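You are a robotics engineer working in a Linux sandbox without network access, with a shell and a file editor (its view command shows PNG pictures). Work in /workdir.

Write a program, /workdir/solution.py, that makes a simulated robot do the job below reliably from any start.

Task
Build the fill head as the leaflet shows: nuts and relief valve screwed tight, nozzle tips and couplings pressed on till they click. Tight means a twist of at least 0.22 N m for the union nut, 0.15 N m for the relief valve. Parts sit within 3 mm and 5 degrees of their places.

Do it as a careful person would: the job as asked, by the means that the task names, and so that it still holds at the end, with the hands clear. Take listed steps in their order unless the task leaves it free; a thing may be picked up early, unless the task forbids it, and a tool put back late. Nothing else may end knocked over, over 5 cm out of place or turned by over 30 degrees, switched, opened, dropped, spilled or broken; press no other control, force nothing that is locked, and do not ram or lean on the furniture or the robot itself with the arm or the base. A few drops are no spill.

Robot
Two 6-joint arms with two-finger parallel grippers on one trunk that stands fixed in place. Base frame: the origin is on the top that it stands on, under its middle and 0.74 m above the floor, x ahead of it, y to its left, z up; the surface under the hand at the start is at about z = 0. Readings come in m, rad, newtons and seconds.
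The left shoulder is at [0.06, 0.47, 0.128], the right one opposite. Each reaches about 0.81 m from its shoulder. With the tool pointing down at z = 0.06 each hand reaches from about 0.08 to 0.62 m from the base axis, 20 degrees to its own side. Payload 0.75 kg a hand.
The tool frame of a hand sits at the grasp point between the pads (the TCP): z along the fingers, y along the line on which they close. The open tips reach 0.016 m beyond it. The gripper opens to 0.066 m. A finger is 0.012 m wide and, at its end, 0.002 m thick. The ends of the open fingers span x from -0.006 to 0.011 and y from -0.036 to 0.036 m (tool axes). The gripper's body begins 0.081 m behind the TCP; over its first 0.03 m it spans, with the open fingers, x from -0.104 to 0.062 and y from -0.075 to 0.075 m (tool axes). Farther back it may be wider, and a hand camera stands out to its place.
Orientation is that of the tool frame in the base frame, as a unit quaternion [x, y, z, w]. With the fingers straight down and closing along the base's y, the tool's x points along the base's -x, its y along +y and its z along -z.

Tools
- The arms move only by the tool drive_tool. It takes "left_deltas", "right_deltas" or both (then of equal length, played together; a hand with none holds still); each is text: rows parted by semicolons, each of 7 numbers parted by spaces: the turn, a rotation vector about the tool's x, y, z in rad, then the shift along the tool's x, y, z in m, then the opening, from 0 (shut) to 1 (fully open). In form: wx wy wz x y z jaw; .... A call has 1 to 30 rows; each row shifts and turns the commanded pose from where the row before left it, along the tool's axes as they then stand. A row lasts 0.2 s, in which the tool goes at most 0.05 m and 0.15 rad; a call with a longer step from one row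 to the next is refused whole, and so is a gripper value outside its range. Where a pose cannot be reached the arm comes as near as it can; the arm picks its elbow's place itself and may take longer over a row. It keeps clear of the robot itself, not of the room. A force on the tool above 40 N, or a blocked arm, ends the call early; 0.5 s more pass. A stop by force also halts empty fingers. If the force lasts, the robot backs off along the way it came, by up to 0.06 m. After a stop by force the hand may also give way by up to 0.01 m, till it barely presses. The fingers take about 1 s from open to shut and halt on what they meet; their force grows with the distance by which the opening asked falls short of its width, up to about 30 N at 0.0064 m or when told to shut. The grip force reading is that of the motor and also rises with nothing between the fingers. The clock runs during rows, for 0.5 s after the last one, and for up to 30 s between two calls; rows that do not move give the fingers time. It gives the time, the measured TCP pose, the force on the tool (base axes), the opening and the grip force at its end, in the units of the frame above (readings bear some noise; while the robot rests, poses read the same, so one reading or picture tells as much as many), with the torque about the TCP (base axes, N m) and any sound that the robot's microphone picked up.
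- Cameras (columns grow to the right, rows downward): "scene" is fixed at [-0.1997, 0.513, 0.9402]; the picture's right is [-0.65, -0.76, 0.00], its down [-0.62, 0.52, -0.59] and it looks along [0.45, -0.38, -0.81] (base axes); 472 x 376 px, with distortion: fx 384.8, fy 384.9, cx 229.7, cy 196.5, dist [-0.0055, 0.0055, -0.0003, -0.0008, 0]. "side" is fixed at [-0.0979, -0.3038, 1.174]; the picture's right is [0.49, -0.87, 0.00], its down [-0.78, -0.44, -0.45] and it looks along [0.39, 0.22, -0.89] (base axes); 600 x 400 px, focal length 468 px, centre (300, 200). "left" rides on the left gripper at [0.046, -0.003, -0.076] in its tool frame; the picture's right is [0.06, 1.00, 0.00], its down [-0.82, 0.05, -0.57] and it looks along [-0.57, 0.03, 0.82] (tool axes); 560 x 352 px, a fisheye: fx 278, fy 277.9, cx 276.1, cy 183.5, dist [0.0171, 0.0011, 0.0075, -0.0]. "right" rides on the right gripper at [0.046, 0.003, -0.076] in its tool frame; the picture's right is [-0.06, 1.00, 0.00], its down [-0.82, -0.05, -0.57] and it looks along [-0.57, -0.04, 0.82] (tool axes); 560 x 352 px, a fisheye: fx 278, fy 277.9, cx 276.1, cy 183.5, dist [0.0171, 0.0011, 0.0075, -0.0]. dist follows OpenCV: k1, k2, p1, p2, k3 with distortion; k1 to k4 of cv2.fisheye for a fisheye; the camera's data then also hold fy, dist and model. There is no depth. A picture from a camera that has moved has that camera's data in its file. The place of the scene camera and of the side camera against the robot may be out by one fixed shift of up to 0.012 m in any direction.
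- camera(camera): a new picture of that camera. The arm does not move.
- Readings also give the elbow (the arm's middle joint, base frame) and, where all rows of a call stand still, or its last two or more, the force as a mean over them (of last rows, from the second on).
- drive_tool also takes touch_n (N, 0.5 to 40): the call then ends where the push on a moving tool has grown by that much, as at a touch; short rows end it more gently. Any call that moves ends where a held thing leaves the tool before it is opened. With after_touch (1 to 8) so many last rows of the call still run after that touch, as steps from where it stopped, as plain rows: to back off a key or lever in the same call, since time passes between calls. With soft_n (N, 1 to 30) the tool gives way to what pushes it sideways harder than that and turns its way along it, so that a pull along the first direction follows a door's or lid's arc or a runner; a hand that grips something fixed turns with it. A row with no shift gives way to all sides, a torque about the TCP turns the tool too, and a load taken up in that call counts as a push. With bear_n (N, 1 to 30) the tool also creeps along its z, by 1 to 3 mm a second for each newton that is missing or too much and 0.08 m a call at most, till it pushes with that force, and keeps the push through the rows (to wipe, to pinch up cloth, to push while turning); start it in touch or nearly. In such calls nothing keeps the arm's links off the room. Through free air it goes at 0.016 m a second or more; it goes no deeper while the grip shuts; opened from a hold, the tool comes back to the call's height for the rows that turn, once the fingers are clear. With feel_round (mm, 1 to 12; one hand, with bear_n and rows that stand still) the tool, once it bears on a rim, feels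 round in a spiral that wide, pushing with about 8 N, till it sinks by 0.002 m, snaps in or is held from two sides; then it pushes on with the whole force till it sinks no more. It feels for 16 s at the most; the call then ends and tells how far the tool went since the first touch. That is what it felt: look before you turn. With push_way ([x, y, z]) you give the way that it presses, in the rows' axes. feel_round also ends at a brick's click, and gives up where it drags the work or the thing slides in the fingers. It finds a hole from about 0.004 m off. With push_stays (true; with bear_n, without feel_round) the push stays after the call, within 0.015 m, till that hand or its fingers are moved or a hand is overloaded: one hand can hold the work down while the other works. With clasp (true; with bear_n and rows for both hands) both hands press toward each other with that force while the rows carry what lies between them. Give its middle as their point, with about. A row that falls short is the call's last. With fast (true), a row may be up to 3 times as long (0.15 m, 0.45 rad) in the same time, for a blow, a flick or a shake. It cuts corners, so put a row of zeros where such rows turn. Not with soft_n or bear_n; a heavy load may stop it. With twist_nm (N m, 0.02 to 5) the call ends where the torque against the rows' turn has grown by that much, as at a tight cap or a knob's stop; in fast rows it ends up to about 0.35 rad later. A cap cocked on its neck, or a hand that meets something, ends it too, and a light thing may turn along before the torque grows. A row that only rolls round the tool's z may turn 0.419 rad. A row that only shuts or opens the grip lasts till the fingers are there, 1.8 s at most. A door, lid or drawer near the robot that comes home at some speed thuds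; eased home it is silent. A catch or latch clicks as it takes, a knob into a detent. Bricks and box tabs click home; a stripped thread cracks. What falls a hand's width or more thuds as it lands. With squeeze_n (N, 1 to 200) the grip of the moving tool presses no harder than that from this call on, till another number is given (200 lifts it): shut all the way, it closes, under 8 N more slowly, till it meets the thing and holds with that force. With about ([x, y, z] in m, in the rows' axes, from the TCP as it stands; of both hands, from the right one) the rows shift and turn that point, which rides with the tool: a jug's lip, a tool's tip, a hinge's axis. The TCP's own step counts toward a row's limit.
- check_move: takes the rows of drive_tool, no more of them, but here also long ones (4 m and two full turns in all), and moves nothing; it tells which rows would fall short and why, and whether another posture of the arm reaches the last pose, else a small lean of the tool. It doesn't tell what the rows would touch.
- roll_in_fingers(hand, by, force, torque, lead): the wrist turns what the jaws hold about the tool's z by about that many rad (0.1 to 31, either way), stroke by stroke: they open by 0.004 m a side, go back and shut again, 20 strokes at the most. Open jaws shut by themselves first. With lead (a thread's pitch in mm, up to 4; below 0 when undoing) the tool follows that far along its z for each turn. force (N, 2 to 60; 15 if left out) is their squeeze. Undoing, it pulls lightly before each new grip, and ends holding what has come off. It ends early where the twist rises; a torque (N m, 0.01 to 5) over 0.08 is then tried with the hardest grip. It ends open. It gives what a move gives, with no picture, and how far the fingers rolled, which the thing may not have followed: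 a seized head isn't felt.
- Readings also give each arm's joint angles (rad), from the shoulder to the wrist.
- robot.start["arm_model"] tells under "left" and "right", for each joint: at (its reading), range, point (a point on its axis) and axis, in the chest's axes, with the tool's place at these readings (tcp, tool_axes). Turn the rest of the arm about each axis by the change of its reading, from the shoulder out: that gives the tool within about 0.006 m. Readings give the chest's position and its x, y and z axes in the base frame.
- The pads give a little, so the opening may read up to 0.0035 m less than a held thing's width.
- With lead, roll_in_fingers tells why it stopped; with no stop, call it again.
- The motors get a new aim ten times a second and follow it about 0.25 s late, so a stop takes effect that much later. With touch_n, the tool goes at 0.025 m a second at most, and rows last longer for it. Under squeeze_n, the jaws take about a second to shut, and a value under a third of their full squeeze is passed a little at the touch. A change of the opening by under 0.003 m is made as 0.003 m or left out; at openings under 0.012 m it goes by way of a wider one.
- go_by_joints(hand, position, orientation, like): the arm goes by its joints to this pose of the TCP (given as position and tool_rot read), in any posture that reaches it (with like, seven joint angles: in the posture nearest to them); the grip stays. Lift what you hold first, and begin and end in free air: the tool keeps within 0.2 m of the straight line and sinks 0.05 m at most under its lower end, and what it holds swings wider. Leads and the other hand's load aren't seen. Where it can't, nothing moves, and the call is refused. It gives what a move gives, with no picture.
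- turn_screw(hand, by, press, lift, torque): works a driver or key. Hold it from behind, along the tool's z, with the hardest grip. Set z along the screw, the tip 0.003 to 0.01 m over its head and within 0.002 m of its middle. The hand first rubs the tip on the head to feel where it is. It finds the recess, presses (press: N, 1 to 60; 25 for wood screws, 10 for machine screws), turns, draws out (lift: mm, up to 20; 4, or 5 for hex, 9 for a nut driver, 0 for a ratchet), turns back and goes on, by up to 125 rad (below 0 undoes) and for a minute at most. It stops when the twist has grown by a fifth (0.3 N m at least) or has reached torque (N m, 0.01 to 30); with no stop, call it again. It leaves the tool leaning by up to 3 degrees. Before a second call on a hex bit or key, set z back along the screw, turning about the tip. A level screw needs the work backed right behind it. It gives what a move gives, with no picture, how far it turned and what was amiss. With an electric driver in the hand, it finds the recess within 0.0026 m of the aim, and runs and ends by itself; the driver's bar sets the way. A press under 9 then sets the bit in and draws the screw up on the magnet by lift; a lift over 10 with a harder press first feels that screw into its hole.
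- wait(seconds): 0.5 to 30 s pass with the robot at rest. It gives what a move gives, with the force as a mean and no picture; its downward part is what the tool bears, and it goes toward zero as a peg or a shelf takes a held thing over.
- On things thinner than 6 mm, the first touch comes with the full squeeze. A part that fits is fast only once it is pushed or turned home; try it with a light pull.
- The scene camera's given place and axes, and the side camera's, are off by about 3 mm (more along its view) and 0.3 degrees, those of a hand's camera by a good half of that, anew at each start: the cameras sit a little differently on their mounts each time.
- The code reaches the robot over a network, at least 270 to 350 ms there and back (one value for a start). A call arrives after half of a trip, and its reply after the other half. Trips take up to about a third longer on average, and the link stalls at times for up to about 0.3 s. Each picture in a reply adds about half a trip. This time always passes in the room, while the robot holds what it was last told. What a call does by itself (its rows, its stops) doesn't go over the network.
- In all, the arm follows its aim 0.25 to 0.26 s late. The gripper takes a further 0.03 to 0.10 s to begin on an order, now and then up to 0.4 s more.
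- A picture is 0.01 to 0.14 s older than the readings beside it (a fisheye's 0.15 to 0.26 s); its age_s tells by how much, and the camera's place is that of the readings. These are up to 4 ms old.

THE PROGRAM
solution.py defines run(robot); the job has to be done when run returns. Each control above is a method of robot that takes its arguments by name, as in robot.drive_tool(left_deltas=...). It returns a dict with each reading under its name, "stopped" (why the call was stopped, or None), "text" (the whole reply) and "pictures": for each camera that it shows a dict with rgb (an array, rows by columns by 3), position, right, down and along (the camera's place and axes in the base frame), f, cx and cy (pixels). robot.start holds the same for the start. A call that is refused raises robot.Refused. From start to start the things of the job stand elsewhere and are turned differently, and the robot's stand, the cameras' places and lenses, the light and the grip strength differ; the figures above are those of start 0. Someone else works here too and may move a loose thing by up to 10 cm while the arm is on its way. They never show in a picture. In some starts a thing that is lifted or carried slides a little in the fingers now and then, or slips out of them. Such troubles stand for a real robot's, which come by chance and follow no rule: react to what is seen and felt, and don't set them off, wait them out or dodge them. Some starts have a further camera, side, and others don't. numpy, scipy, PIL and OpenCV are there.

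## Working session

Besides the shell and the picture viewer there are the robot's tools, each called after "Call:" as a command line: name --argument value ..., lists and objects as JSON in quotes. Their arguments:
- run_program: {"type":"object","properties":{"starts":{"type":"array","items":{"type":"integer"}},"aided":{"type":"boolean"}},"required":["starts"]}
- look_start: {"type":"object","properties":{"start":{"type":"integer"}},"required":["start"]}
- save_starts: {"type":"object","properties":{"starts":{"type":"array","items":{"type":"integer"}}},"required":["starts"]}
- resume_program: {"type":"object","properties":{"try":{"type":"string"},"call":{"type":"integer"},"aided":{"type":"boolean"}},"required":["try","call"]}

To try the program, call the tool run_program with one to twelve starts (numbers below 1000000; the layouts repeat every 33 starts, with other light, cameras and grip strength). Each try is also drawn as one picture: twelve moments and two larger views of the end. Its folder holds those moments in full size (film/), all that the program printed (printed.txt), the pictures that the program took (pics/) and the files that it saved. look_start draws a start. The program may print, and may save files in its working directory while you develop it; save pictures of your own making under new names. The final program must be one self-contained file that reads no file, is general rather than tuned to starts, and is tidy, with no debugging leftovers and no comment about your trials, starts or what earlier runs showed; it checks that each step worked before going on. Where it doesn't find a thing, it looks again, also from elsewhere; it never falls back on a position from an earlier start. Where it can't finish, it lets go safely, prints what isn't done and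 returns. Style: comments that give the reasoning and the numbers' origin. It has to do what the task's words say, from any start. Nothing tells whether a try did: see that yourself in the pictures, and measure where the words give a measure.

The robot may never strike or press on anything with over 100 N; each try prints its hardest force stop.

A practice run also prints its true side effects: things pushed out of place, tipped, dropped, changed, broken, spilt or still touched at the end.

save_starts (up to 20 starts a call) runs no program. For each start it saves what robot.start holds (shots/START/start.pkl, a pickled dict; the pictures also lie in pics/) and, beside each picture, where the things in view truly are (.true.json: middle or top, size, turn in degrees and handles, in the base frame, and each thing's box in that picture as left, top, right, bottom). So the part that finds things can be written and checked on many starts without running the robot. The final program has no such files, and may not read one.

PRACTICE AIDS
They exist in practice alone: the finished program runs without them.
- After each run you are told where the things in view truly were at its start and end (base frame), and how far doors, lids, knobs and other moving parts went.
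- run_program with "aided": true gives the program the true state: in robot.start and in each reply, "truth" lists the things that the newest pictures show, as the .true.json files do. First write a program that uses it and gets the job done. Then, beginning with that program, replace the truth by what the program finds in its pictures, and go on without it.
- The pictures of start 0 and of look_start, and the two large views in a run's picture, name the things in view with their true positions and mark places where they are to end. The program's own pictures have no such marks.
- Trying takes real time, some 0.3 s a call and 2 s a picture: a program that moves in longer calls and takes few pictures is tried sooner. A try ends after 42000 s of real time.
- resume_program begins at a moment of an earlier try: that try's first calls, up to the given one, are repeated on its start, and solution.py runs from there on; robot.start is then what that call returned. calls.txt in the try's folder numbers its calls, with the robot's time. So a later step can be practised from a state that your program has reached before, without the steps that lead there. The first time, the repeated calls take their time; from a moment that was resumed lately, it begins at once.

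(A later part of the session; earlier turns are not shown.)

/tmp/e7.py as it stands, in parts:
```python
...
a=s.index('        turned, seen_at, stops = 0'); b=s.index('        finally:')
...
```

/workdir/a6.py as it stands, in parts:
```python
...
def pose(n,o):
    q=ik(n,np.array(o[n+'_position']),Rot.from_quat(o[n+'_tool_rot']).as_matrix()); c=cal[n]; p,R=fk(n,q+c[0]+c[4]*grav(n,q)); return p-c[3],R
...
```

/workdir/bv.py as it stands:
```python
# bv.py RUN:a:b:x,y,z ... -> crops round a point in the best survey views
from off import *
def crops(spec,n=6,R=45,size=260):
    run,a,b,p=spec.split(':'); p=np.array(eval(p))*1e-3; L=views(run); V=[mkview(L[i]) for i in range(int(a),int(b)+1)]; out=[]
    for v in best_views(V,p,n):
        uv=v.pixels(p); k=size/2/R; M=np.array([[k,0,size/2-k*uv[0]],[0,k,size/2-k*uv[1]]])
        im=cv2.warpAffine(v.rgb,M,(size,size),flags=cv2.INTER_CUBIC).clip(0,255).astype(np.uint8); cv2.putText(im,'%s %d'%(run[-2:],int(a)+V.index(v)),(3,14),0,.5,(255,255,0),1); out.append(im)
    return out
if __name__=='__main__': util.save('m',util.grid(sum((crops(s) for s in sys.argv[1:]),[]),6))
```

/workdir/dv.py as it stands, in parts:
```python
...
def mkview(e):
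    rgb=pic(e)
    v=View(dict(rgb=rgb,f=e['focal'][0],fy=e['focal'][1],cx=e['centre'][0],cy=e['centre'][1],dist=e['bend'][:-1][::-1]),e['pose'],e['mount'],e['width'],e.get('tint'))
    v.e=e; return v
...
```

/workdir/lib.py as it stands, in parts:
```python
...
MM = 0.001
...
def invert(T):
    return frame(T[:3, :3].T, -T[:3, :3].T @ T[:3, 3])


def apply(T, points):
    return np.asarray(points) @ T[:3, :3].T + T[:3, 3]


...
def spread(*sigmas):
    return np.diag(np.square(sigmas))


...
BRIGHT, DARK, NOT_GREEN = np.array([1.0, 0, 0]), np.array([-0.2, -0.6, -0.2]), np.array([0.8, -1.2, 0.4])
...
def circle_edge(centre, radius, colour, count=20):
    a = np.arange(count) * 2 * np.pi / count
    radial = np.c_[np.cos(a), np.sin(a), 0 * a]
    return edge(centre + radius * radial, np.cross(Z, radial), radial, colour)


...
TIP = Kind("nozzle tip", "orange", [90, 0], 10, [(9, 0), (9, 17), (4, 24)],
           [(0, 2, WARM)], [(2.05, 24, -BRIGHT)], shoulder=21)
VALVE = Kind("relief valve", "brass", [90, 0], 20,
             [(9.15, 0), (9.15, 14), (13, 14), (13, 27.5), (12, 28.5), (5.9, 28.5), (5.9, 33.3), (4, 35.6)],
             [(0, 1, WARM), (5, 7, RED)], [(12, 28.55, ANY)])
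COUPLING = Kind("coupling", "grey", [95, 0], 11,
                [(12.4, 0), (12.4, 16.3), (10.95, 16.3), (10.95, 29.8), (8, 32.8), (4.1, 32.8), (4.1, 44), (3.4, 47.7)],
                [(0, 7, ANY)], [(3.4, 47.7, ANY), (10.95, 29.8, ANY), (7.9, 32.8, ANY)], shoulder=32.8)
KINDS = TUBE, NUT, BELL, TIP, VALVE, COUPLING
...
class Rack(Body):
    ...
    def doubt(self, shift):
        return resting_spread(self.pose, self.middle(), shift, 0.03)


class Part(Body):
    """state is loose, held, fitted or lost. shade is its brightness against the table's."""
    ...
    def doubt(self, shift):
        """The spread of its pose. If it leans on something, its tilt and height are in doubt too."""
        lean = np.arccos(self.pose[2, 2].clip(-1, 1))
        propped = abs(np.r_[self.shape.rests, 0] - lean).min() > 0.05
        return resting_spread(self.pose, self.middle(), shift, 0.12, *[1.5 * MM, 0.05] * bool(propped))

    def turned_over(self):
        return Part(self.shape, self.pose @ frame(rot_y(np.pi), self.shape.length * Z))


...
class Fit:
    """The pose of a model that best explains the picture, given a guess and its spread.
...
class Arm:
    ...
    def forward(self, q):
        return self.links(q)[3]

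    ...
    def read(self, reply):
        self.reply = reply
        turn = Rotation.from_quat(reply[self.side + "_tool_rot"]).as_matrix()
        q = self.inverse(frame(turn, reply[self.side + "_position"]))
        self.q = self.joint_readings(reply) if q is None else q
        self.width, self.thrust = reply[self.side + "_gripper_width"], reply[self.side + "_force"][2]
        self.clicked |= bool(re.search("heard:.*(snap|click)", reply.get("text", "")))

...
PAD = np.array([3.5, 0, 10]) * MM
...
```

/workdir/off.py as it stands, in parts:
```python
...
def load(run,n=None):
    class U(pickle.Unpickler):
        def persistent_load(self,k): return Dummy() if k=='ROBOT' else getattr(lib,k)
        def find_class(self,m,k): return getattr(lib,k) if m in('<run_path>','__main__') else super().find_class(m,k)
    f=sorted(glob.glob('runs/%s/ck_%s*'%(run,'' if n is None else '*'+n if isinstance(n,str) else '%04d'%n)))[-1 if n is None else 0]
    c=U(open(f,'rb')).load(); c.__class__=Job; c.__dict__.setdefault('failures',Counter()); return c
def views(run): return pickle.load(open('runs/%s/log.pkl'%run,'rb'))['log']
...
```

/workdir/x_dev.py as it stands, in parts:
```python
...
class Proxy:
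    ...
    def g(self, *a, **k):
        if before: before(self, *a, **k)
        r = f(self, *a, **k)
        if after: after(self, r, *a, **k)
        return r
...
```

```bash
cd /workdir; grep -B2 "TROUBLE.*not where" runs/04[357]_*/trace.txt | grep -v "^--" | grep -v sight_manifold | cut -c1-150; n=$(grep -n "^PUSH" runs/047_start42/trace.txt | sed -n 4p | cut -d: -f1); sed -n "$((n-16)),$((n+6))p" runs/047_start42/trace.txt | cut -c1-150;  n=$(grep -n "^PUSH" runs/047_start44/trace.txt | sed -n 2p | cut -d: -f1); sed -n "$((n-16)),$((n+6))p" runs/047_start44/trace.txt | cut -c1-150
```

```text
runs/043_start18/trace.txt-    v96 fit_of n0 sh0.00 q0.01 d [0. 0. 0.] ax [0. 0. 0.]
runs/043_start18/trace.txt-    v96 fit_of n0 sh0.00 q0.01 d [0. 0. 0.] ax [0. 0. 0.]
runs/043_start18/trace.txt:TROUBLE the union nut is not where it was < sight_loose take bring step assemble
runs/043_start18/trace.txt-    v300 fit_of n38 sh0.26 q0.23 d [-5.6  1.  -1. ] ax [ 7.9  0.7 -1.7]
runs/043_start18/trace.txt-    v300 fit_of n56 sh0.46 q0.38 d [ 4.   0.  -0.4] ax [-11.7  -0.4   0.3]
runs/043_start18/trace.txt:TROUBLE the coupling is not where it was < sight_loose take bring step assemble
runs/043_start18/trace.txt-    v371 fit_of n31 sh0.24 q0.22 d [ 3.9 -1.5 -0.3] ax [-15.3   2.   -2. ]
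runs/043_start18/trace.txt-    v371 fit_of n52 sh0.39 q0.34 d [-5.8 -1.4  0.4] ax [11.6 -1.8 -0.1]
runs/043_start18/trace.txt:TROUBLE the coupling is not where it was < sight_loose take bring step assemble
runs/043_start20/trace.txt-    v49 fit_of n1 sh0.02 q0.05 d [-0.6 -2.  -0.2] ax [-1.4  1.2  0. ]
runs/043_start20/trace.txt-    v49 fit_of n0 sh0.00 q0.05 d [ 0.  0. -0.] ax [-0. -0. -0.]
runs/043_start20/trace.txt:TROUBLE the relief valve is not where it was < sight_loose take bring step assemble
runs/043_start21/trace.txt-    v130 fit_of n0 sh0.00 q0.08 d [2.4 1.7 0.3] ax [-0.1 -0.  -0. ]
runs/043_start21/trace.txt-    v130 fit_of n0 sh0.00 q0.07 d [0.4 0.6 0. ] ax [0. 0. 0.]
runs/043_start21/trace.txt:TROUBLE the union nut is not where it was < sight_loose take bring step assemble
runs/043_start22/trace.txt-    v49 fit_of n0 sh0.00 q0.05 d [0. 0. 0.] ax [-0.  0.  0.]
runs/043_start22/trace.txt-    v49 fit_of n0 sh0.00 q0.05 d [-0.6  0.4  0. ] ax [0.6 0.3 0. ]
runs/043_start22/trace.txt:TROUBLE the relief valve is not where it was < sight_loose take bring step assemble
runs/045_start23/trace.txt-    v90 fit_of n0 sh0.00 q0.03 d [-0. -0.  0.] ax [ 0. -0. -0.]
runs/045_start23/trace.txt-    v90 fit_of n2 sh0.02 q0.08 d [-3.2  1.   0.8] ax [-0.2  0.1  0. ]
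runs/045_start23/trace.txt:TROUBLE the union nut is not where it was < sight_loose take bring step assemble
runs/045_start27/trace.txt-    v48 fit_of n14 sh0.37 q0.29 d [-0.5 -1.2  1.8] ax [0.7 5.3 0.1]
runs/045_start27/trace.txt:TROUBLE the relief valve is not where it was < sight_loose take bring step assemble
runs/045_start27/trace.txt-    v220 fit_of n0 sh0.00 q0.02 d [0. 0. 0.] ax [0. 0. 0.]
runs/045_start27/trace.txt:TROUBLE the can bell is not where it was < sight_loose take bring step assemble
runs/045_start28/trace.txt-    v146 fit_of n0 sh0.00 q0.01 d [0. 0. 0.] ax [0. 0. 0.]
runs/045_start28/trace.txt:TROUBLE the can bell is not where it was < sight_loose take bring step assemble
runs/045_start52/trace.txt-    v118 fit_of n0 sh0.00 q0.04 d [ 0.1 -2.   0.4] ax [0.  0.1 0. ]
runs/045_start52/trace.txt-    v118 fit_of n0 sh0.00 q0.04 d [ 0.2  0.5 -0.1] ax [0. 0. 0.]
runs/045_start52/trace.txt:TROUBLE the union nut is not where it was < sight_loose take bring step assemble
runs/047_start29/trace.txt-    v316 fit_of n0 sh0.00 q0.03 d [0. 0. 0.] ax [-0.  0.  0.]
runs/047_start29/trace.txt:TROUBLE the nozzle tip is not where it was < sight_loose take bring step assemble
runs/047_start29/trace.txt-    v357 fit_of n20 sh0.34 q0.28 d [-5.  -6.8  0.5] ax [ 0.6  0.5 -0. ]
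runs/047_start29/trace.txt:TROUBLE the nozzle tip is not where it was < sight_loose take bring step assemble
runs/047_start43/trace.txt-    v146 fit_of n0 sh0.00 q0.04 d [ 0. -0.  0.] ax [-0. -0. -0.]
runs/047_start43/trace.txt-    v146 fit_of n0 sh0.00 q0.04 d [0. 0. 0.] ax [0. 0. 0.]
runs/047_start43/trace.txt:TROUBLE the union nut is not where it was < sight_loose take bring step assemble
    v195 sight_manifold n79 sh0.96 q0.92 d [-0.6  0.2 -0. ] ax [ 0.1 -0.  -0. ]
    v195 held n48 q0.69/0.70 
  1042 2363s l [330  25 187] off [-0.2 -0.5  0.5] w16.5 g32 F [  6 -10   3] Mz -0.04 
  1043 2364s l [330  25 180] off [ 0.1 -0.1  1.1] w16.5 g32 F [  7 -14   4] Mz -0.02 
  1044 2366s l [331  25 179] off [ 0.3 -0.   5.4] w16.5 g32 F [  4 -10   5] Mz 0.00 
  1045 2367s l [331  26 179] off [0.2 0.1 5.4] w16.5 g32 F [  5 -11   4] Mz -0.01 
SINK nozzle tip 8.6 of 7.0 F4
  1046 2368s l [330  26 177] off [ 0.   0.2 -0.9] w16.5 g32 F [ 2 -4  9] Mz 0.01 
  1047 2369s l [330  26 175] off [-0.6  1.  -1. ] w16.3 g32 F [ 5 -7 16] Mz -0.01 
  1048 2371s l [330  27 175] off [-1.2  1.8  0.7] w16.3 g32 F [  7 -13  23] Mz 0.05 
  1049 2372s l [330  27 175] off [-1.7  2.6  0.8] w16.3 g31 F [ 1 -2 19] Mz 0.00 
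  1050 2373s l [330  27 174] off [-2.   3.5  0.5] w16.3 g32 F [-1  3 17] Mz 0.02 
  1051 2374s l [330  27 174] off [-2.4  4.4  0.8] w16.3 g33 F [ 6 -7 25] Mz 0.00 
  1052 2376s l [329  28 170] off [-3.7  6.9 -3.1] w16.5 g32 F [-3  4 20] Mz -0.01 
  1053 2377s l [329  29 160] off [-4.7  9.1 -9.2] w15.6 g32 F [ 0  1 23] Mz 0.03 heard: snap
  1054 2380s l [329  29 160] off [-1.3  3.2 -0. ] w15.6 g32 F [ 2 -4 -1] Mz 0.01 
PUSH clicked True
  1055 2381s l [331  26 160] off [0.4 0.8 0.2] w27.6 g0 F [  6 -10   2] Mz 0.00 
  1056 2383s l [331  25 180] off [ 0.6  0.  -0.6] w27.6 g0 F [ 0  0 -6] Mz -0.01 
    v196 sight_manifold n71 sh1.00 q0.94 d [0.4 0.  0.1] ax [-0.1 -0.  -0. ]
    v196 gauge n64 sh0.98 q0.94 d [-0.2  0.1  0.1] ax [ 0.1 -0.3 -0. ]
GAUGE nozzle tip 1 [-0.2  0.1  0.1] ax [ 0.1 -0.3]
  1058 2385s l [331  26 199] off [-0.1  0.1  2.5] w27.6 g0 F [-1  1 -5] Mz 0.02 
  1156 2387s r [330 -15 179] off [ 1.6 -0.8 -1.1] w16.6 g33 F [-3  3 11] Mz 0.02 
  1157 2389s r [330 -15 179] off [ 1.7 -0.6 -1.1] w16.6 g33 F [ 0  8 18] Mz 0.00 
    v204 sight_manifold n66 sh0.87 q0.82 d [-0.  -0.4  0.1] ax [ 0.  0. -0.]
    v204 held n31 q0.35/0.51 pad [ 2.   0.2 -6.1] lean -10.5 SLID
  1159 2391s r [332 -13 178] off [ 1.5 -1.3  4.8] w16.6 g33 F [ 6 14 21] Mz 0.01 
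  1160 2393s r [332 -13 178] off [ 1.3 -1.3  4.8] w16.6 g33 F [ 5 13 22] Mz 0.02 
  1161 2394s r [332 -13 178] off [ 1.4 -1.3  4.8] w16.6 g32 F [ 5 12 23] Mz 0.00 
  1162 2396s r [332 -13 178] off [ 1.3 -1.5  4.7] w16.6 g33 F [ 6 15 24] Mz -0.01 
  1163 2398s r [332 -13 178] off [ 1.3 -1.5  4.5] w16.6 g33 F [ 4  7 27] Mz -0.01 
  1164 2399s r [332 -13 178] off [ 1.5 -1.4  4.5] w16.6 g33 F [ 2  4 29] Mz -0.04 
  1165 2401s r [332 -13 176] off [ 1.4 -1.4  3.2] w16.6 g33 F [ 5 11 35] Mz 0.01 
  1166 2403s r [332 -13 176] off [ 1.3 -1.2  3.2] w16.6 g33 F [ 6  7 36] Mz 0.01 
  1167 2404s r [329 -11 164] off [-1.   0.1 -9.3] w13.3 g33 F [ 5  6 26] Mz -0.02 
SINK nozzle tip 6.2 of 7.0 F26
  1168 2406s r [329 -11 164] off [0. 0. 0.] w13.3 g33 F [-5 -8 -2] Mz -0.02 stops so far: 1, the hardest at 42 N stopped in row 2 (right hand): the fo
  1169 2407s r [329 -10 164] off [ 0.5  0.5 -0.3] w13.3 g33 F [ -8 -17  -6] Mz -0.01 stops so far: 1, the hardest at 42 N
PUSH clicked False
  1170 2408s r [329  -9 164] off [ 0.7  1.  -0.7] w28.1 g0 F [ -9 -16  -6] Mz 0.03 stops so far: 1, the hardest at 42 N
  1171 2410s r [329  -9 168] off [0.7 1.  0.3] w28.1 g0 F [ -9 -17  -6] Mz 0.02 stops so far: 1, the hardest at 42 N
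    v205 sight_manifold n43 sh1.00 q0.95 d [-0.6 -1.2 -0.4] ax [ 0.1  0.2 -0. ]
    v205 gauge n54 sh0.81 q0.76 d [ 0.8  0.8 11. ] ax [-0.4 -0.6 -0. ]
GAUGE nozzle tip 3 [ 0.8  0.8 18. ] ax [-0.4 -0.6]
  1173 2412s r [330  -7 189] off [ 0.4  1.2 -2.4] w28.1 g0 F [-10 -17  -8] Mz -0.04 stops so far: 1, the hardest at 42 N
```

```bash
cd /workdir; cat > py.py <<'E'
# true lateral drift during pushes (from the readings) and lateral force at the last loaded step
from off import *
import re
for run in sys.argv[1:]:
    L=open('runs/%s/trace.txt'%run).read().split('\n'); buf=[]; o=[]
    M={m['n']:m for m in pickle.load(open('runs/%s/log.pkl'%run,'rb'))['moves']}; c=load(run,'survey'); A={a.side:a for a in c.arms}
    for i,l in enumerate(L):
        if l.startswith(('SINK','TROUBLE','DONE','INSPECT','    v')): buf=buf[-1:]
        m=re.match(r'  (\d+) \d+s (\w) \[ *(-?\d+) +(-?\d+) +(-?\d+)\] off \[(.*?)\] w([\d.]+) g\d+ F \[(.*?)\](.*)',l)
        if m: mv=M[int(m[1])]; buf.append(np.r_[apply(A[mv['side']].forward(mv['q']),PAD)[:2]*1e3,np.array(m[8].split(),float)[:2]]); w=float(m[7]); s=m[2]
        if l.startswith('PUSH') and w>14:
            b=np.array(buf[:-1]); d=b-b[0]; k=np.hypot(d[:,0],d[:,1]).argmax(); o.append('%s%s %.1f/%.0fN/%d%s'%(s,'T' if w<20 else 'C',np.hypot(*d[k,:2]),np.hypot(*b[-1,2:]),len(b),'' if 'True' in l else '!'))
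    print(run[-3:],' '.join(o))
E
python py.py $(ls runs | grep -E '^04[57]')
```

```text
t23 rT 0.2/8N/8 rT 0.6/10N/8 rT 0.4/4N/8 lT 1.6/9N/8 rC 0.4/8N/8 rC 0.5/11N/9
t24 rT 1.2/13N/7 rT 3.9/12N/9 rT 3.8/15N/10 lT 5.4/14N/9 rC 1.9/15N/11 rC 1.2/19N/10
t25 rT 1.1/8N/7 rT 2.8/16N/7 lT 2.1/12N/10 lT 1.1/7N/9 rC 1.3/14N/10 rC 1.3/6N/9
t26 rT 3.5/6N/11 lT 1.6/10N/7 lT 1.5/14N/8 lT 1.7/13N/8 rC 0.6/21N/8 lC 0.9/17N/10
t27 rT 0.8/6N/8 lT 0.6/7N/8 lT 1.0/4N/8 rC 0.4/4N/9 lC 7.0/16N/10
t28 rT 0.4/16N/8 lT 2.6/12N/9 lT 1.5/11N/8 lT 1.5/9N/8 rC 0.7/11N/8 lC 0.9/7N/8
t52 rT 0.7/9N/8 rT 1.7/15N/7 rT 0.6/8N/9 lT 2.4/17N/8 rC 0.4/9N/10 rC 0.5/2N/8
t55 rT 1.1/8N/8 lT 2.2/13N/10 lT 1.5/12N/8 rC 1.4/17N/11
t29 rT 1.0/7N/8 rT 0.6/11N/7 rT 2.1/7N/9 lT 1.3/17N/6 rC 0.6/8N/10 rC 0.5/8N/8
t30 rT 1.0/10N/8 rT 1.1/2N/11 lT 0.7/11N/7 rC 0.9/10N/10 lC 1.2/8N/10
t31 rT 1.9/11N/8 rT 2.9/0N/9! rT 1.7/2N/12 lT 1.3/17N/7
t32 rT 0.3/3N/7 rT 1.3/5N/7 lT 2.0/10N/12 lT 0.5/7N/8 rC 0.3/12N/8 lC 2.4/14N/11
t42 rT 0.3/7N/6 rT 0.2/9N/6 rT 2.1/7N/11 lT 3.9/1N/9 rC 0.6/6N/8 rC 0.5/3N/9
t43 rT 0.5/8N/8 rT 1.1/14N/7 lT 1.3/3N/11 lT 0.6/14N/6 rC 1.0/16N/10 lC 4.5/14N/11
t44 rT 1.1/10N/8 rT 4.3/17N/13! lT 0.5/4N/9 lT 1.2/12N/8 rC 3.0/17N/12 lC 2.7/20N/9
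t88 rT 0.7/13N/7 rT 2.8/6N/9 lT 0.6/13N/9 lT 0.4/13N/7 rC 1.3/12N/10 lC 0.3/10N/9
```

```bash
cd /workdir; cat sz.py; python sz.py $(ls runs | grep -E '^04[57]') | cut -c1-330
```

```text
# sz.py RUN...: insert attempts per seat
import sys,re
for run in sys.argv[1:]:
    out=[];cur=[];way=''
    for l in open('runs/%s/trace.txt'%run):
        if l.startswith('WAY'): way=l.split(']')[-1].split('(')[0].strip()
        if l.startswith('SINK') and 'of -1.0' not in l: cur.append(re.search(r'(-?[\d.]+) of',l)[1])
        if l.startswith('DONE'):
            if len(cur)>1: out.append('%s %s:%s'%(''.join(l.split()[2:4])[:8],way,','.join(cur)))
            cur=[]
    print(run[-3:],' | '.join(out))
t23 tube2 l-12:8.8,0.8 | coupling r0:15.2,7.2
t24 coupling r0:15.3,8.3
t25 tube4 l-37:10.7,0.4
t26 valve194 r-52:4.8,5.0,-0.4 | coupling r-12:13.9,6.6
t27 bell3 r12:79.8,-0.2
t28 valve203 r62:6.2,-0.8 | coupling r0:11.0,14.9,10.8,6.6
t52 valve169 r-62:5.1,-0.4 | tube4 r-45:11.6,11.4,11.6,11.4,11.3,11.0,-0.1 | bell1 r-12:81.8,1.1 | tip3 r0:11.1,6.0
t55 nut2 l-25:5.4,2.0 | bell2 r25:81.6,80.8,81.7,78.6,0.4
t29 valve220 r-62:6.1,6.3,4.5,4.7,6.1,-1.1 | tube3 l-37:11.3,0.6 | bell3 r0:5.3,0.6 | bell1 l0:81.1,78.0,81.3,82.2,81.0,81.1,90.8,81.6,91.6,91.0,0.9
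t30 bell1 r25:80.8,1.2 | coupling r0:14.0,6.2
t31 valve369 l62:6.1,5.2,5.7,-0.9
t32 coupling r0:13.8,6.7
t42 bell1 r12:80.0,-0.7 | coupling r0:15.8,7.9
t43 tube4 l-25:5.4,14.6,6.4,10.7,8.4,4.3 | nut4 l37:109.2,0.1 | bell4 r0:80.9,81.9,80.2,0.3 | bell3 r0:79.5,0.0
t44 valve170 r-62:6.1,-1.1 | nut3 r-25:89.5,-0.3 | bell3 r0:80.1,-0.2 | tip3 r12:16.3,16.2,16.5,16.4,14.2,6.2,8.2 | coupling l-12:13.8,14.1,7.4
t88 
```

```bash
cd /workdir; cat runs/04[57]_*/trace.txt | grep -A1 "fit_of" | grep -v "^--" | awk '/fit_of/{ if (prev!=$1) print; prev=$1}' | awk '{q=substr($5,2); if (q+0<0.5 && q+0>0.1) print $3,$4,$5}' | sort -k3 | tr '\n' '|'; echo; n=$(grep -n "^WAY nozzle tip 3" runs/047_start44/trace.txt | head -1 | cut -d: -f1); sed -n "$((n)),$((n+75))p" runs/047_start44/trace.txt | cut -c1-130
```

```text
n20 sh0.34 q0.28|n14 sh0.37 q0.29|n61 sh0.48 q0.30|n25 sh0.40 q0.35|n26 sh0.43 q0.36|n58 sh0.43 q0.36|n64 sh0.45 q0.38|n27 sh0.43 q0.39|n27 sh0.44 q0.39|n21 sh0.42 q0.40|n66 sh0.57 q0.40|n69 sh0.55 q0.41|n81 sh0.64 q0.43|n79 sh0.56 q0.44|n78 sh0.56 q0.45|n81 sh0.57 q0.45|n80 sh0.57 q0.46|n82 sh0.59 q0.46|n80 sh0.63 q0.48|n82 sh0.65 q0.48|n84 sh0.59 q0.48|n84 sh0.60 q0.48|n36 sh0.56 q0.49|n92 sh0.82 q0.49|
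WAY nozzle tip 3 [ 502. -203.   10.] r-90(0.9+1.0) > r-52(2.9+2.5) > r-12(1.1+1.2)
  1025 2182s r [ 501 -200   60] off [-1.5  1.1  0.2] w27.7 g0 F [2 2 4] Mz -0.02 
    v178 sight_manifold n0 sh0.00 q0.00 d [0. 0. 0.] ax [0. 0. 0.]
    v178 fit_of n30 sh0.59 q0.57 d [ 0.5 -1.7  1.6] ax [-0.6  0.2 -0.1]
  1027 2185s r [ 503 -203   23] off [ 1.2 -0.3 -0.7] w27.7 g0 F [2 2 4] Mz -0.09 
  1028 2186s r [ 503 -203   23] off [ 1.1  0.2 -1.1] w27.7 g0 F [-3 -1  2] Mz -0.03 
  1029 2188s r [ 500 -202   19] off [-2.4  1.3 -5.1] w27.7 g0 F [5 4 2] Mz -0.02 
  1030 2190s r [ 502 -201   25] off [-0.5  1.9  1. ] w27.7 g0 F [4 4 2] Mz -0.06 
  1031 2191s r [ 505 -203   28] off [ 3.  -0.1  4.2] w27.7 g0 F [2 1 3] Mz -0.01 
  1032 2193s r [ 503 -204   23] off [ 0.7 -0.6 -1.2] w27.7 g0 F [0 0 3] Mz -0.05 
  1033 2194s r [ 503 -204   21] off [ 0.5 -0.9  1.4] w27.7 g0 F [2 1 4] Mz -0.02 
  1034 2196s r [ 503 -204   20] off [ 0.5 -1.2  0.4] w16.9 g33 F [3 2 6] Mz -0.04 
  1035 2198s r [ 502 -206   61] off [-0.4 -2.7  1.1] w16.9 g33 F [ 2  1 -4] Mz 0.02 
    v179 held n33 q0.44/0.54 pad [-0.7  0.1  1. ] lean 1.0 
  1037 2203s r [139 -42  61] off [-1.4 -1.9  0.9] w16.9 g33 F [ -1 -10   0] Mz 0.00 
    v180 sight_manifold n32 sh1.00 q0.90 d [ 1.  -0.3 -1.6] ax [-0.2  0.1 -0. ]
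    v180 held n24 q0.38/0.50 
  1039 2206s r [138 -40  26] off [-1.9  0.5  1.2] w16.9 g33 F [0 2 3] Mz -0.02 
  1040 2207s r [138 -39  20] off [-1.6  1.2  2.1] w16.9 g33 F [-2 -3 12] Mz -0.05 
SINK nozzle tip -0.2 of -1.0 F12
  1041 2209s r [139 -39  16] off [-1.1  1.4 -1.8] w28.1 g0 F [ 0 -1  4] Mz 0.03 
  1042 2211s r [139 -37  59] off [ 0.5  2.4 -1.3] w28.1 g0 F [ 0 -1 -6] Mz 0.03 
    v181 sight_manifold n30 sh1.00 q0.95 d [ 0.4 -0.1 -0.6] ax [-0.1  0.  -0. ]
    v181 fit_of n32 sh0.62 q0.54 d [-4.4  1.1  1.2] ax [ 0.3 -0.  -0.1]
WAY nozzle tip 3 [136. -39.  10.] r-52(2.8+2.5) > r-12(1.1+1.2)
  1044 2218s r [136 -31  56] off [0.1 1.3 0.8] w28.1 g0 F [0 1 3] Mz 0.00 
    v182 sight_manifold n44 sh1.00 q0.93 d [ 1.2 -1.6 -0.7] ax [-0.3  0.2 -0. ]
    v182 fit_of n27 sh0.44 q0.39 d [ 0.  -0.7  0.3] ax [ 0.4 -0.   0.1]
  1046 2220s r [136 -35  20] off [ 0.2 -1.7  0.7] w28.1 g0 F [1 4 3] Mz 0.01 
  1047 2222s r [136 -33  19] off [-0.6 -0.2 -0.6] w28.1 g0 F [0 0 2] Mz 0.04 
  1048 2223s r [136 -34  16] off [-0.7 -0.9  0.7] w28.1 g0 F [0 1 2] Mz 0.00 
  1049 2225s r [136 -33  16] off [-0.4 -0.6  0.2] w16.6 g33 F [0 1 6] Mz -0.03 
  1050 2227s r [137 -32  54] off [ 1.1  0.6 -1.8] w16.6 g34 F [ 0 -2 -6] Mz 0.00 
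    v183 held n13 q0.19/0.32 
  1052 2234s r [106 -96  61] off [1.1 1.4 2.8] w16.6 g33 F [0 3 4] Mz 0.05 
    v184 sight_manifold n0 sh0.00 q0.00 d [0. 0. 0.] ax [0. 0. 0.]
    v184 held n8 q0.09/0.31 SLID
  1054 2236s r [105 -97  23] off [0.3 0.1 1.1] w16.6 g33 F [2 3 8] Mz 0.02 
  1055 2238s r [106 -97  23] off [0.5 0.  7.6] w16.6 g33 F [ 2 -1 17] Mz 0.00 
SINK nozzle tip 5.2 of -1.0 F17
  1056 2239s r [106 -98  16] off [ 0.9 -0.8  0.5] w27.7 g0 F [ 3  3 10] Mz 0.11 
  1057 2242s r [105 -99  56] off [-1.2 -1.  -2.4] w27.7 g0 F [ 1 -1 -6] Mz -0.04 
    v185 sight_manifold n0 sh0.00 q0.00 d [0. 0. 0.] ax [0. 0. 0.]
    v185 fit_of n27 sh0.43 q0.39 d [-0.7 -0.3  1. ] ax [ 0.   0.4 -0. ]
WAY nozzle tip 3 [ 100. -100.   12.] r-12(1.1+1.2)
  1059 2249s r [  98 -100   63] off [-1.3 -1.5  2.5] w27.7 g0 F [-1 -8  0] Mz 0.04 
    v186 sight_manifold n16 sh0.84 q0.84 d [ 0.2 -1.2 -1.4] ax [-0.   0.3 -0. ]
    v186 fit_of n48 sh0.81 q0.73 d [0.4 0.4 5.1] ax [ 0.2 -0.1  0. ]
  1061 2252s r [  98 -101   25] off [-1.4  0.3 -0.7] w27.7 g0 F [0 1 5] Mz 0.06 
  1062 2253s r [  99 -101   27] off [-0.4  0.5  0.6] w27.7 g0 F [1 1 4] Mz 0.03 
  1063 2254s r [  99 -100   20] off [-0.6  0.9 -1.9] w27.7 g0 F [0 2 4] Mz 0.02 
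  1064 2256s r [  99 -101   20] off [-0.7  0.7 -2.2] w16.9 g33 F [0 0 7] Mz -0.01 
  1065 2258s r [ 100 -100   60] off [ 0.6  0.8 -2.3] w16.9 g33 F [ 0  0 -6] Mz -0.02 
    v187 held n35 q0.49/0.52 pad [-0.8 -0.   0.2] lean -0.5 
  1067 2262s r [330 -15 187] off [ 3.4 -1.5 -4.5] w16.9 g33 F [ 8 15  4] Mz 0.02 
  1068 2263s r [329 -14 183] off [ 2.5 -1.1  1. ] w16.6 g33 F [ 8 14  5] Mz -0.01 
    v188 sight_manifold n72 sh0.94 q0.84 d [-1.1 -0.4  0. ] ax [ 0.2  0.  -0. ]
    v188 held n38 q0.47/0.51 
  1070 2266s r [325 -12 183] off [-1.7  0.8  1.3] w16.6 g33 F [ 5 10  2] Mz 0.02 
  1071 2268s r [325 -13 183] off [-1.4  0.7  1.2] w16.6 g33 F [ 7 12  4] Mz 0.00 
  1072 2269s r [325 -13 183] off [-1.5  0.5  1.2] w16.6 g33 F [ 8 14  5] Mz 0.03 
  1073 2271s r [326 -13 183] off [-0.8 -0.2  1. ] w16.6 g33 F [ 5 10  2] Mz 0.05 
    v189 sight_manifold n74 sh0.95 q0.83 d [ 0.1  0.  -0. ] ax [ 0. -0. -0.]
    v189 held n36 q0.47/0.48 
  1075 2273s r [326 -14 183] off [ 0.1 -1.2  1.4] w16.6 g34 F [4 6 0] Mz -0.02 
  1076 2275s r [326 -14 183] off [-0.7 -0.4  1. ] w16.6 g33 F [ 7 13  6] Mz 0.02 
  1077 2276s r [327 -13 183] off [ 0.8 -0.1  1.3] w16.6 g34 F [ 6 10  4] Mz -0.01 
  1078 2278s r [327 -11 183] off [0.4 1.9 1. ] w16.6 g33 F [ 6 13  8] Mz 0.03 
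  1079 2280s r [326 -13 183] off [-0.5 -0.1  0.9] w16.6 g33 F [ 5 12  6] Mz 0.03 
  1080 2281s r [328 -14 183] off [ 1.9 -1.2  7.4] w16.6 g33 F [3 7 8] Mz 0.00 
SINK nozzle tip 16.3 of 7.0 F8
  1081 2282s r [328 -15 193] off [ 1.6 -1.5 11.2] w16.6 g33 F [ -6 -10  -5] Mz -0.05 
    v190 held n31 q0.45/0.52 
  1083 2284s r [329 -14 189] off [ 2.4 -0.7  7.3] w16.6 g33 F [4 5 4] Mz 0.02 
    v191 sight_manifold n76 sh0.92 q0.81 d [ 0.2 -0.2 -0.1] ax [ 0.  0. -0.]
    v191 held n34 q0.46/0.49 
```

```bash
cd /workdir; cat fv.py; python fv.py 047_start44 182 189
```

```text
# fv.py RUN i j ...: views with the manifold model (green) and the held part (red)
from off import *
run=sys.argv[1]; L=views(run); c=load(run); ims=[]
for i in map(int,sys.argv[2:]):
    e=L[i]; v=mkview(e); k=1.5; im=cv2.resize(v.rgb.astype(np.uint8),None,fx=k,fy=k,interpolation=cv2.INTER_CUBIC)
    eye=apply(invert(c.manifold),v.pose[:3,3]); dots(im,v.pixels(apply(c.manifold,manifold_edges(eye)[:,:3])),(0,255,0),1,k)
    if e['kind']:
        K=next(x for x in KINDS if x.name==e['kind']); P=v.pose@invert(v.mount)@e['grip']; dots(im,v.pixels(apply(P,K.edges(apply(invert(P),v.pose[:3,3]))[:,:3])),(255,0,0),0,k)
    ims.append(im)
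util.save('m',util.grid(ims,2))
```

View /workdir/v/m.png

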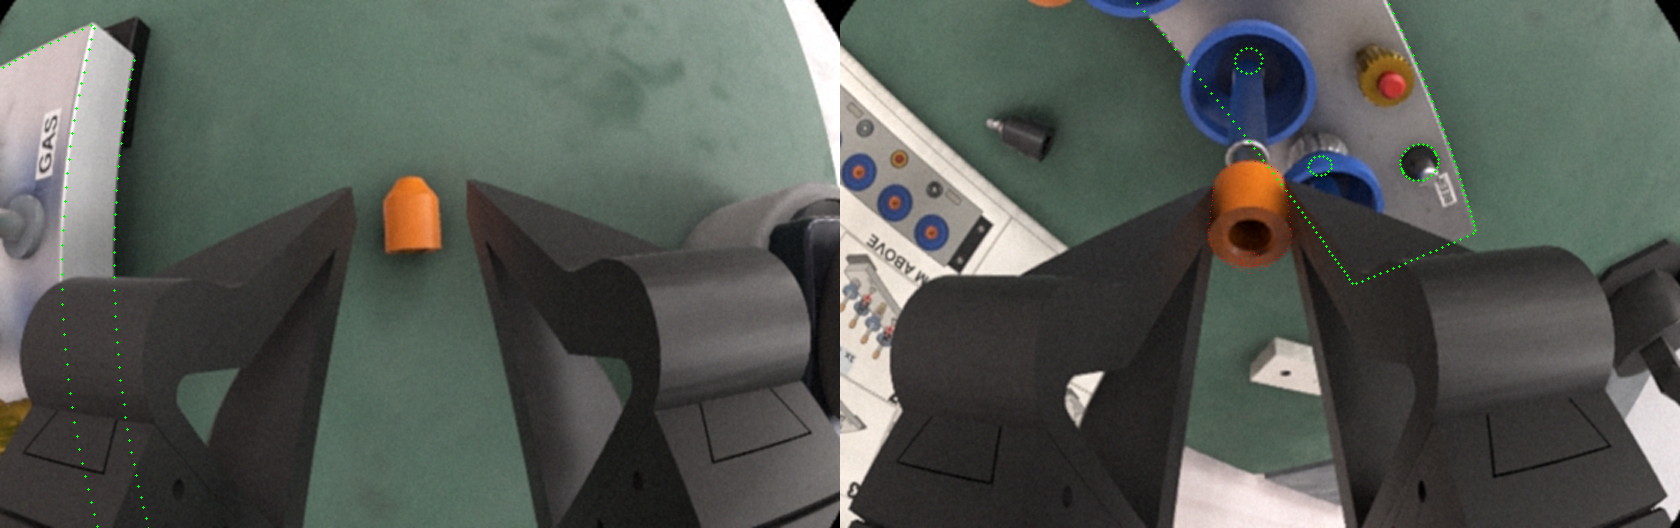

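```bash
cd /workdir; cat dv.py; cat src/20_shapes.py; python bv.py 047_start44:14:48:502,-203,10
```

```text
from lib import *
import pickle,util,time,sys
np.set_printoptions(linewidth=200,suppress=True,precision=2)
def pic(e): return cv2.imdecode(e['png'],1) if 'png' in e else cv2.imread(e['file'])
def mkview(e):
    rgb=pic(e)
    v=View(dict(rgb=rgb,f=e['focal'][0],fy=e['focal'][1],cx=e['centre'][0],cy=e['centre'][1],dist=e['bend'][:-1][::-1]),e['pose'],e['mount'],e['width'],e.get('tint'))
    v.e=e; return v
def dots(im,uv,c,r=0,k=1):
    for p in uv:
        p=(int(round((p[0]+.5)*k-.5)),int(round((p[1]+.5)*k-.5))); cv2.circle(im,p,r,c,-1)
    return im
def rect(v,o,ex,ey,xr,yr,k=6,ticks=True):
    """picture resampled on the plane o+x*ex+y*ey (mm ranges), k px/mm, y up"""
    x,y=np.meshgrid(np.arange(xr[0],xr[1],1/k),np.arange(yr[1],yr[0],-1/k))
    uv=v.pixels(o+(x[...,None]*ex+y[...,None]*ey)*1e-3).astype(np.float32)
    im=np.clip(cv2.remap(v.rgb,uv,None,cv2.INTER_CUBIC),0,255).astype(np.uint8)
    if ticks:
        for a in range(-200,200,5):
            for b in range(-200,200,5):
                u,w=int((a-xr[0])*k),int((yr[1]-b)*k)
                if 0<=u<im.shape[1]-1 and 0<=w<im.shape[0]-1: im[w:w+2,u:u+2]=(255,0,255) if a%10 or b%10 else (255,255,0) if a and b else (255,0,0)
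    return im
# --------------------------------------------------------------------------
# Shapes. All sizes are measured from hand camera pictures, in mm.
# --------------------------------------------------------------------------

# An edge shows best in one mix of red, green and blue, higher on its inner side.
# Steel takes the look of what it mirrors, so there any change of colour counts.
BRIGHT, DARK, NOT_GREEN = np.array([1.0, 0, 0]), np.array([-0.2, -0.6, -0.2]), np.array([0.8, -1.2, 0.4])
WARM, BLUE, RED, ANY = np.array([0.8, 0, -0.8]), np.array([-0.6, -0.3, 0.9]), np.array([0.5, -1.2, 0.3]), np.zeros(3)


def edge(points, tangents, outward, colour):
    """Edge samples as rows: point, tangent, a direction to the outer side, colour mix."""
    return np.hstack(np.broadcast_arrays(points, tangents, outward, colour))


def line_edge(a, b, outward, colour, step=4 * MM):
    a, b = np.asarray(a, float), np.asarray(b, float)
    count = max(2, int(norm(b - a) / step))
    s = (np.arange(count)[:, None] + 0.5) / count
    return edge(a + s * (b - a), unit(b - a), np.asarray(outward, float), colour)


def circle_edge(centre, radius, colour, count=20):
    a = np.arange(count) * 2 * np.pi / count
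    radial = np.c_[np.cos(a), np.sin(a), 0 * a]
    return edge(centre + radius * radial, np.cross(Z, radial), radial, colour)


def moved_edges(T, edges):
    R = T[:3, :3].T
    return np.c_[apply(T, edges[:, :3]), edges[:, 3:6] @ R, edges[:, 6:9] @ R, edges[:, 9:]]


class Turned:
    """A solid of revolution about z, from its profile of (radius, height) pairs."""

    def __init__(self, profile, colour=ANY):
        self.profile = np.array(profile, float) * MM
        self.colour = colour
        self.radius = self.profile[:, 0].max()
        self.length = self.profile[-1, 1]
        pairs = np.c_[self.profile[:-1], self.profile[1:]]
        self.cones = pairs[pairs[:, 3] > pairs[:, 1]]
        self.pieces = [np.vstack([circle_edge(z * Z, r, ANY)[:, :3] for r, z in cone.reshape(2, 2)]) for cone in self.cones]
        rings = [a + s * (b - a) for a, b in zip(self.profile, self.profile[1:])
                 for s in np.linspace(0, 1, 2 + int(norm(b - a) / (8 * MM)))]
        self.rings = np.unique(np.round(rings, 5), axis=0)
        self.skin = np.vstack([circle_edge(z * Z, r, ANY, 8 + int(r / (2 * MM)))[:, :3] for r, z in self.rings])

    def blocks(self, eye, points, grow=0.0):
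        """Which of the lines of sight from the eye to the points pass through the solid."""
        d = (points - eye)[:, None]
        r0, z0, r1, z1 = self.cones.T
        dz = np.where(abs(d[..., 2]) < 1e-9, 1e-9, d[..., 2])
        ends = np.array([z0 - grow - eye[2], z1 + grow - eye[2]])[:, None] / dz
        first, last = np.maximum(ends.min(0), 0), np.minimum(ends.max(0), 1)
        slope = (r1 - r0) / (z1 - z0 + 2 * grow)
        r_eye = r0 + grow + slope * (eye[2] - z0 + grow)
        a = (d[..., :2] ** 2).sum(-1) - (slope * dz) ** 2
        b = d[..., :2] @ eye[:2] - r_eye * slope * dz
        c = eye[:2] @ eye[:2] - r_eye ** 2
        t = np.array([first, last, np.clip(-b / np.maximum(a, 1e-12), first, last)])
        return ((first < last) & ((a * t * t + 2 * b * t + c).min(0) < 0)).any(1)

    def outline(self, eye, step=2 * MM):
        """The edge samples on the silhouette, as seen from the eye."""
        found = [circle_edge(z * Z, r, self.colour, max(10, int(2 * np.pi * r / step))) for r, z in self.profile]
        for r0, z0, r1, z1 in self.cones:
            cosine = (r0 + (r1 - r0) / (z1 - z0) * (eye[2] - z0)) / (norm(eye[:2]) + 1e-9)
            for side in (-1, 1) if abs(cosine) < 1 else ():
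                radial = rot_z(heading(eye) + side * np.arccos(cosine)) @ X
                found.append(line_edge(r0 * radial + z0 * Z, r1 * radial + z1 * Z, radial, self.colour, step))
        found = np.vstack(found)
        sight = found[:, :3] - eye
        normal = unit(np.cross(sight, found[:, 3:6]))
        hit = [self.blocks(eye, eye + 2 * (sight + side * 0.15 * MM * normal)) for side in (1, -1)]
        found[:, 6:9] = np.where(hit[0][:, None], -normal, normal)
        return found[hit[0] != hit[1]]

    def distance(self, points):
        """How far the points lie outside the solid; below zero inside."""
        r0, z0, r1, z1 = self.cones.T
        z = points[:, 2:]
        out = norm(points[:, :2])[:, None] - (r0 + (r1 - r0) * np.clip((z - z0) / (z1 - z0), 0, 1))
        up = np.maximum(z0 - z, z - z1)
        return (np.hypot(np.maximum(out, 0), np.maximum(up, 0)) + np.minimum(np.maximum(out, up), 0)).min(1)


class Box:
    def __init__(self, low, high):
        self.low, self.high = np.array(low) * MM, np.array(high) * MM
        self.corners = np.array(list(product(*zip(self.low, self.high))))
        self.pieces = [self.corners]
        grid = np.array(list(product(*(np.linspace(a, b, 2 + int((b - a) / (12 * MM)))
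                                       for a, b in zip(self.low, self.high)))))
        self.skin = grid[self.distance(grid) > -0.1 * MM]

    def blocks(self, eye, points, grow=0.0):
        d = points - eye
        ends = (np.array([self.low - grow, self.high + grow]) - eye)[:, None] / np.where(abs(d) < 1e-9, 1e-9, d)
        return np.maximum(ends.min(0).max(1), 0) < np.minimum(ends.max(0).min(1), 1)

    def distance(self, points):
        out = np.maximum(self.low - points, points - self.high)
        return norm(np.maximum(out, 0)) + np.minimum(out.max(1), 0)


class Hull:
    """The convex body round some corners."""

    def __init__(self, corners):
        hull = ConvexHull(corners)
        self.corners = corners[hull.vertices]
        self.planes = np.unique(np.round(hull.equations, 5), axis=0)
        self.low, self.high = corners.min(0), corners.max(0)

    def blocks(self, eye, points, grow=0.0):
        rate, outside = (points - eye) @ self.planes[:, :3].T, self.planes[:, :3] @ eye + self.planes[:, 3] - grow
        crossing = -outside / np.where(abs(rate) < 1e-9, 1e-9, rate)
        return np.where(rate < 0, crossing, 0).max(1, initial=0) < np.where(rate >= 0, crossing, 1).min(1, initial=1)

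    def gap(self, columns, far):
        """The least distance from the body of points given as columns, if that is less than far."""
        beyond_box = np.maximum(self.low[:, None] - columns, columns - self.high[:, None]).max(0)
        near = beyond_box < far
        beyond_faces = (self.planes[:, :3] @ columns[:, near] + self.planes[:, 3:]).max(0)
        return np.maximum(beyond_faces, beyond_box[near]).min(initial=far)
```

View /workdir/v/m.png

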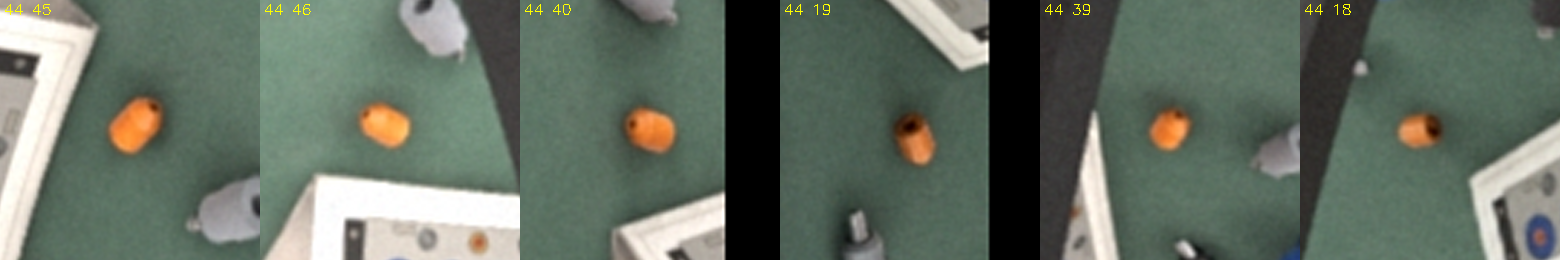

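```bash
cd /workdir; cat > t44.py <<'E'
# forward against reversed fits in the recorded close-ups
from off import *
import re
def cases(run):
    kind=None; last=None
    for l in open('runs/%s/trace.txt'%run):
        if l.startswith('WAY') and 'None' not in l and 'NONE' not in l: kind=next(k for k in KINDS if k.name in l)
        m=re.match(r'    v(\d+) fit_of',l)
        if m and m[1]!=last: last=m[1]; yield int(m[1]),kind
def both(e,kind):
    v=mkview(e); g=next(f for f in e['fits'] if f[0]=='fit_of'); p=Part(kind,v.pose@g[3]); out=[]
    for q in (p,p.turned_over()):
        out.append(Fit(v,invert(v.pose)@q.pose,q.doubt(2.5*MM)+spread(*[3e-3]*3,*[.7*MM]*3),q.edges))
    return p,out
if __name__=='__main__':
  if sys.argv[1]=='rim': TIP.rims.append(circle_edge(-0.05*MM*Z,4.8*MM,-BRIGHT,14))
  for K in (TIP,VALVE,COUPLING):
    rows=[]
    for run in sys.argv[2:]:
        L=views(run)
        for i,kind in cases(run):
            if kind is K:
                p,(a,b)=both(L[i],kind)
                if max(a.quality,b.quality)>.2: rows.append((b.quality-a.quality,'%s/%d%s %.2f/%.2f'%(run[-2:],i,'s' if abs(p.pose[2,2])>.9 else '',a.quality,b.quality)))
    rows.sort(reverse=True); print(K.name,len(rows),'median %.2f'%rows[len(rows)//2][0],' | '.join(r[1] for r in rows[:14]))
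E
R=$(ls runs | grep -E '^04[57]'); python t44.py no $R & python t44.py rim $R > /tmp/b.txt; wait; cat /tmp/b.txt
```

```text
nozzle tip 260 median -0.20 44/182 0.39/0.77 | 44/185s 0.40/0.74 | 44/178 0.58/0.85 | 44/181 0.58/0.83 | 44/186s 0.78/0.96 | 29/357s 0.29/0.45 | 31/270s 0.87/0.95 | 29/356s 0.38/0.45 | 42/184s 0.92/0.98 | 31/250s 0.89/0.95 | 31/259s 0.88/0.94 | 88/204s 0.94/0.98 | 43/262s 0.93/0.97 | 88/232s 0.91/0.95
relief valve 25 median -0.39 27/48 0.25/0.25 | 31/121 0.66/0.42 | 43/89 0.62/0.36 | 25/56 0.61/0.32 | 24/48 0.76/0.44 | 27/85 0.66/0.34 | 44/48 0.74/0.42 | 26/52 0.70/0.36 | 88/88 0.68/0.33 | 31/124 0.72/0.37 | 42/49 0.67/0.32 | 52/48 0.73/0.37 | 31/125 0.73/0.34 | 28/52 0.82/0.43
coupling 140 median -0.28 23/265 0.57/0.79 | 43/314 0.62/0.76 | 42/209 0.53/0.66 | 32/220 0.74/0.87 | 52/261 0.67/0.77 | 44/302 0.62/0.73 | 29/422 0.62/0.71 | 88/248 0.64/0.72 | 44/290 0.82/0.89 | 25/222 0.63/0.69 | 30/242 0.78/0.83 | 42/197 0.67/0.71 | 28/268 0.77/0.80 | 26/231 0.60/0.62
nozzle tip 260 median -0.34 44/178 0.46/0.85 | 44/181 0.46/0.83 | 44/185s 0.40/0.73 | 44/182 0.39/0.71 | 29/357s 0.29/0.37 | 44/186s 0.78/0.86 | 29/356s 0.38/0.40 | 44/248 0.32/0.33 | 31/270s 0.87/0.78 | 31/250s 0.89/0.77 | 88/232s 0.91/0.78 | 43/262s 0.93/0.79 | 31/259s 0.88/0.75 | 42/184s 0.92/0.78
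relief valve 25 median -0.39 27/48 0.25/0.25 | 31/121 0.66/0.42 | 43/89 0.62/0.36 | 25/56 0.61/0.32 | 24/48 0.76/0.44 | 27/85 0.66/0.34 | 44/48 0.74/0.42 | 26/52 0.70/0.36 | 88/88 0.68/0.33 | 31/124 0.72/0.37 | 42/49 0.67/0.32 | 52/48 0.73/0.37 | 31/125 0.73/0.34 | 28/52 0.82/0.43
coupling 140 median -0.28 23/265 0.57/0.79 | 43/314 0.62/0.76 | 42/209 0.53/0.66 | 32/220 0.74/0.87 | 52/261 0.67/0.77 | 44/302 0.62/0.73 | 29/422 0.62/0.71 | 88/248 0.64/0.72 | 44/290 0.82/0.89 | 25/222 0.63/0.69 | 30/242 0.78/0.83 | 42/197 0.67/0.71 | 28/268 0.77/0.80 | 26/231 0.60/0.62
```

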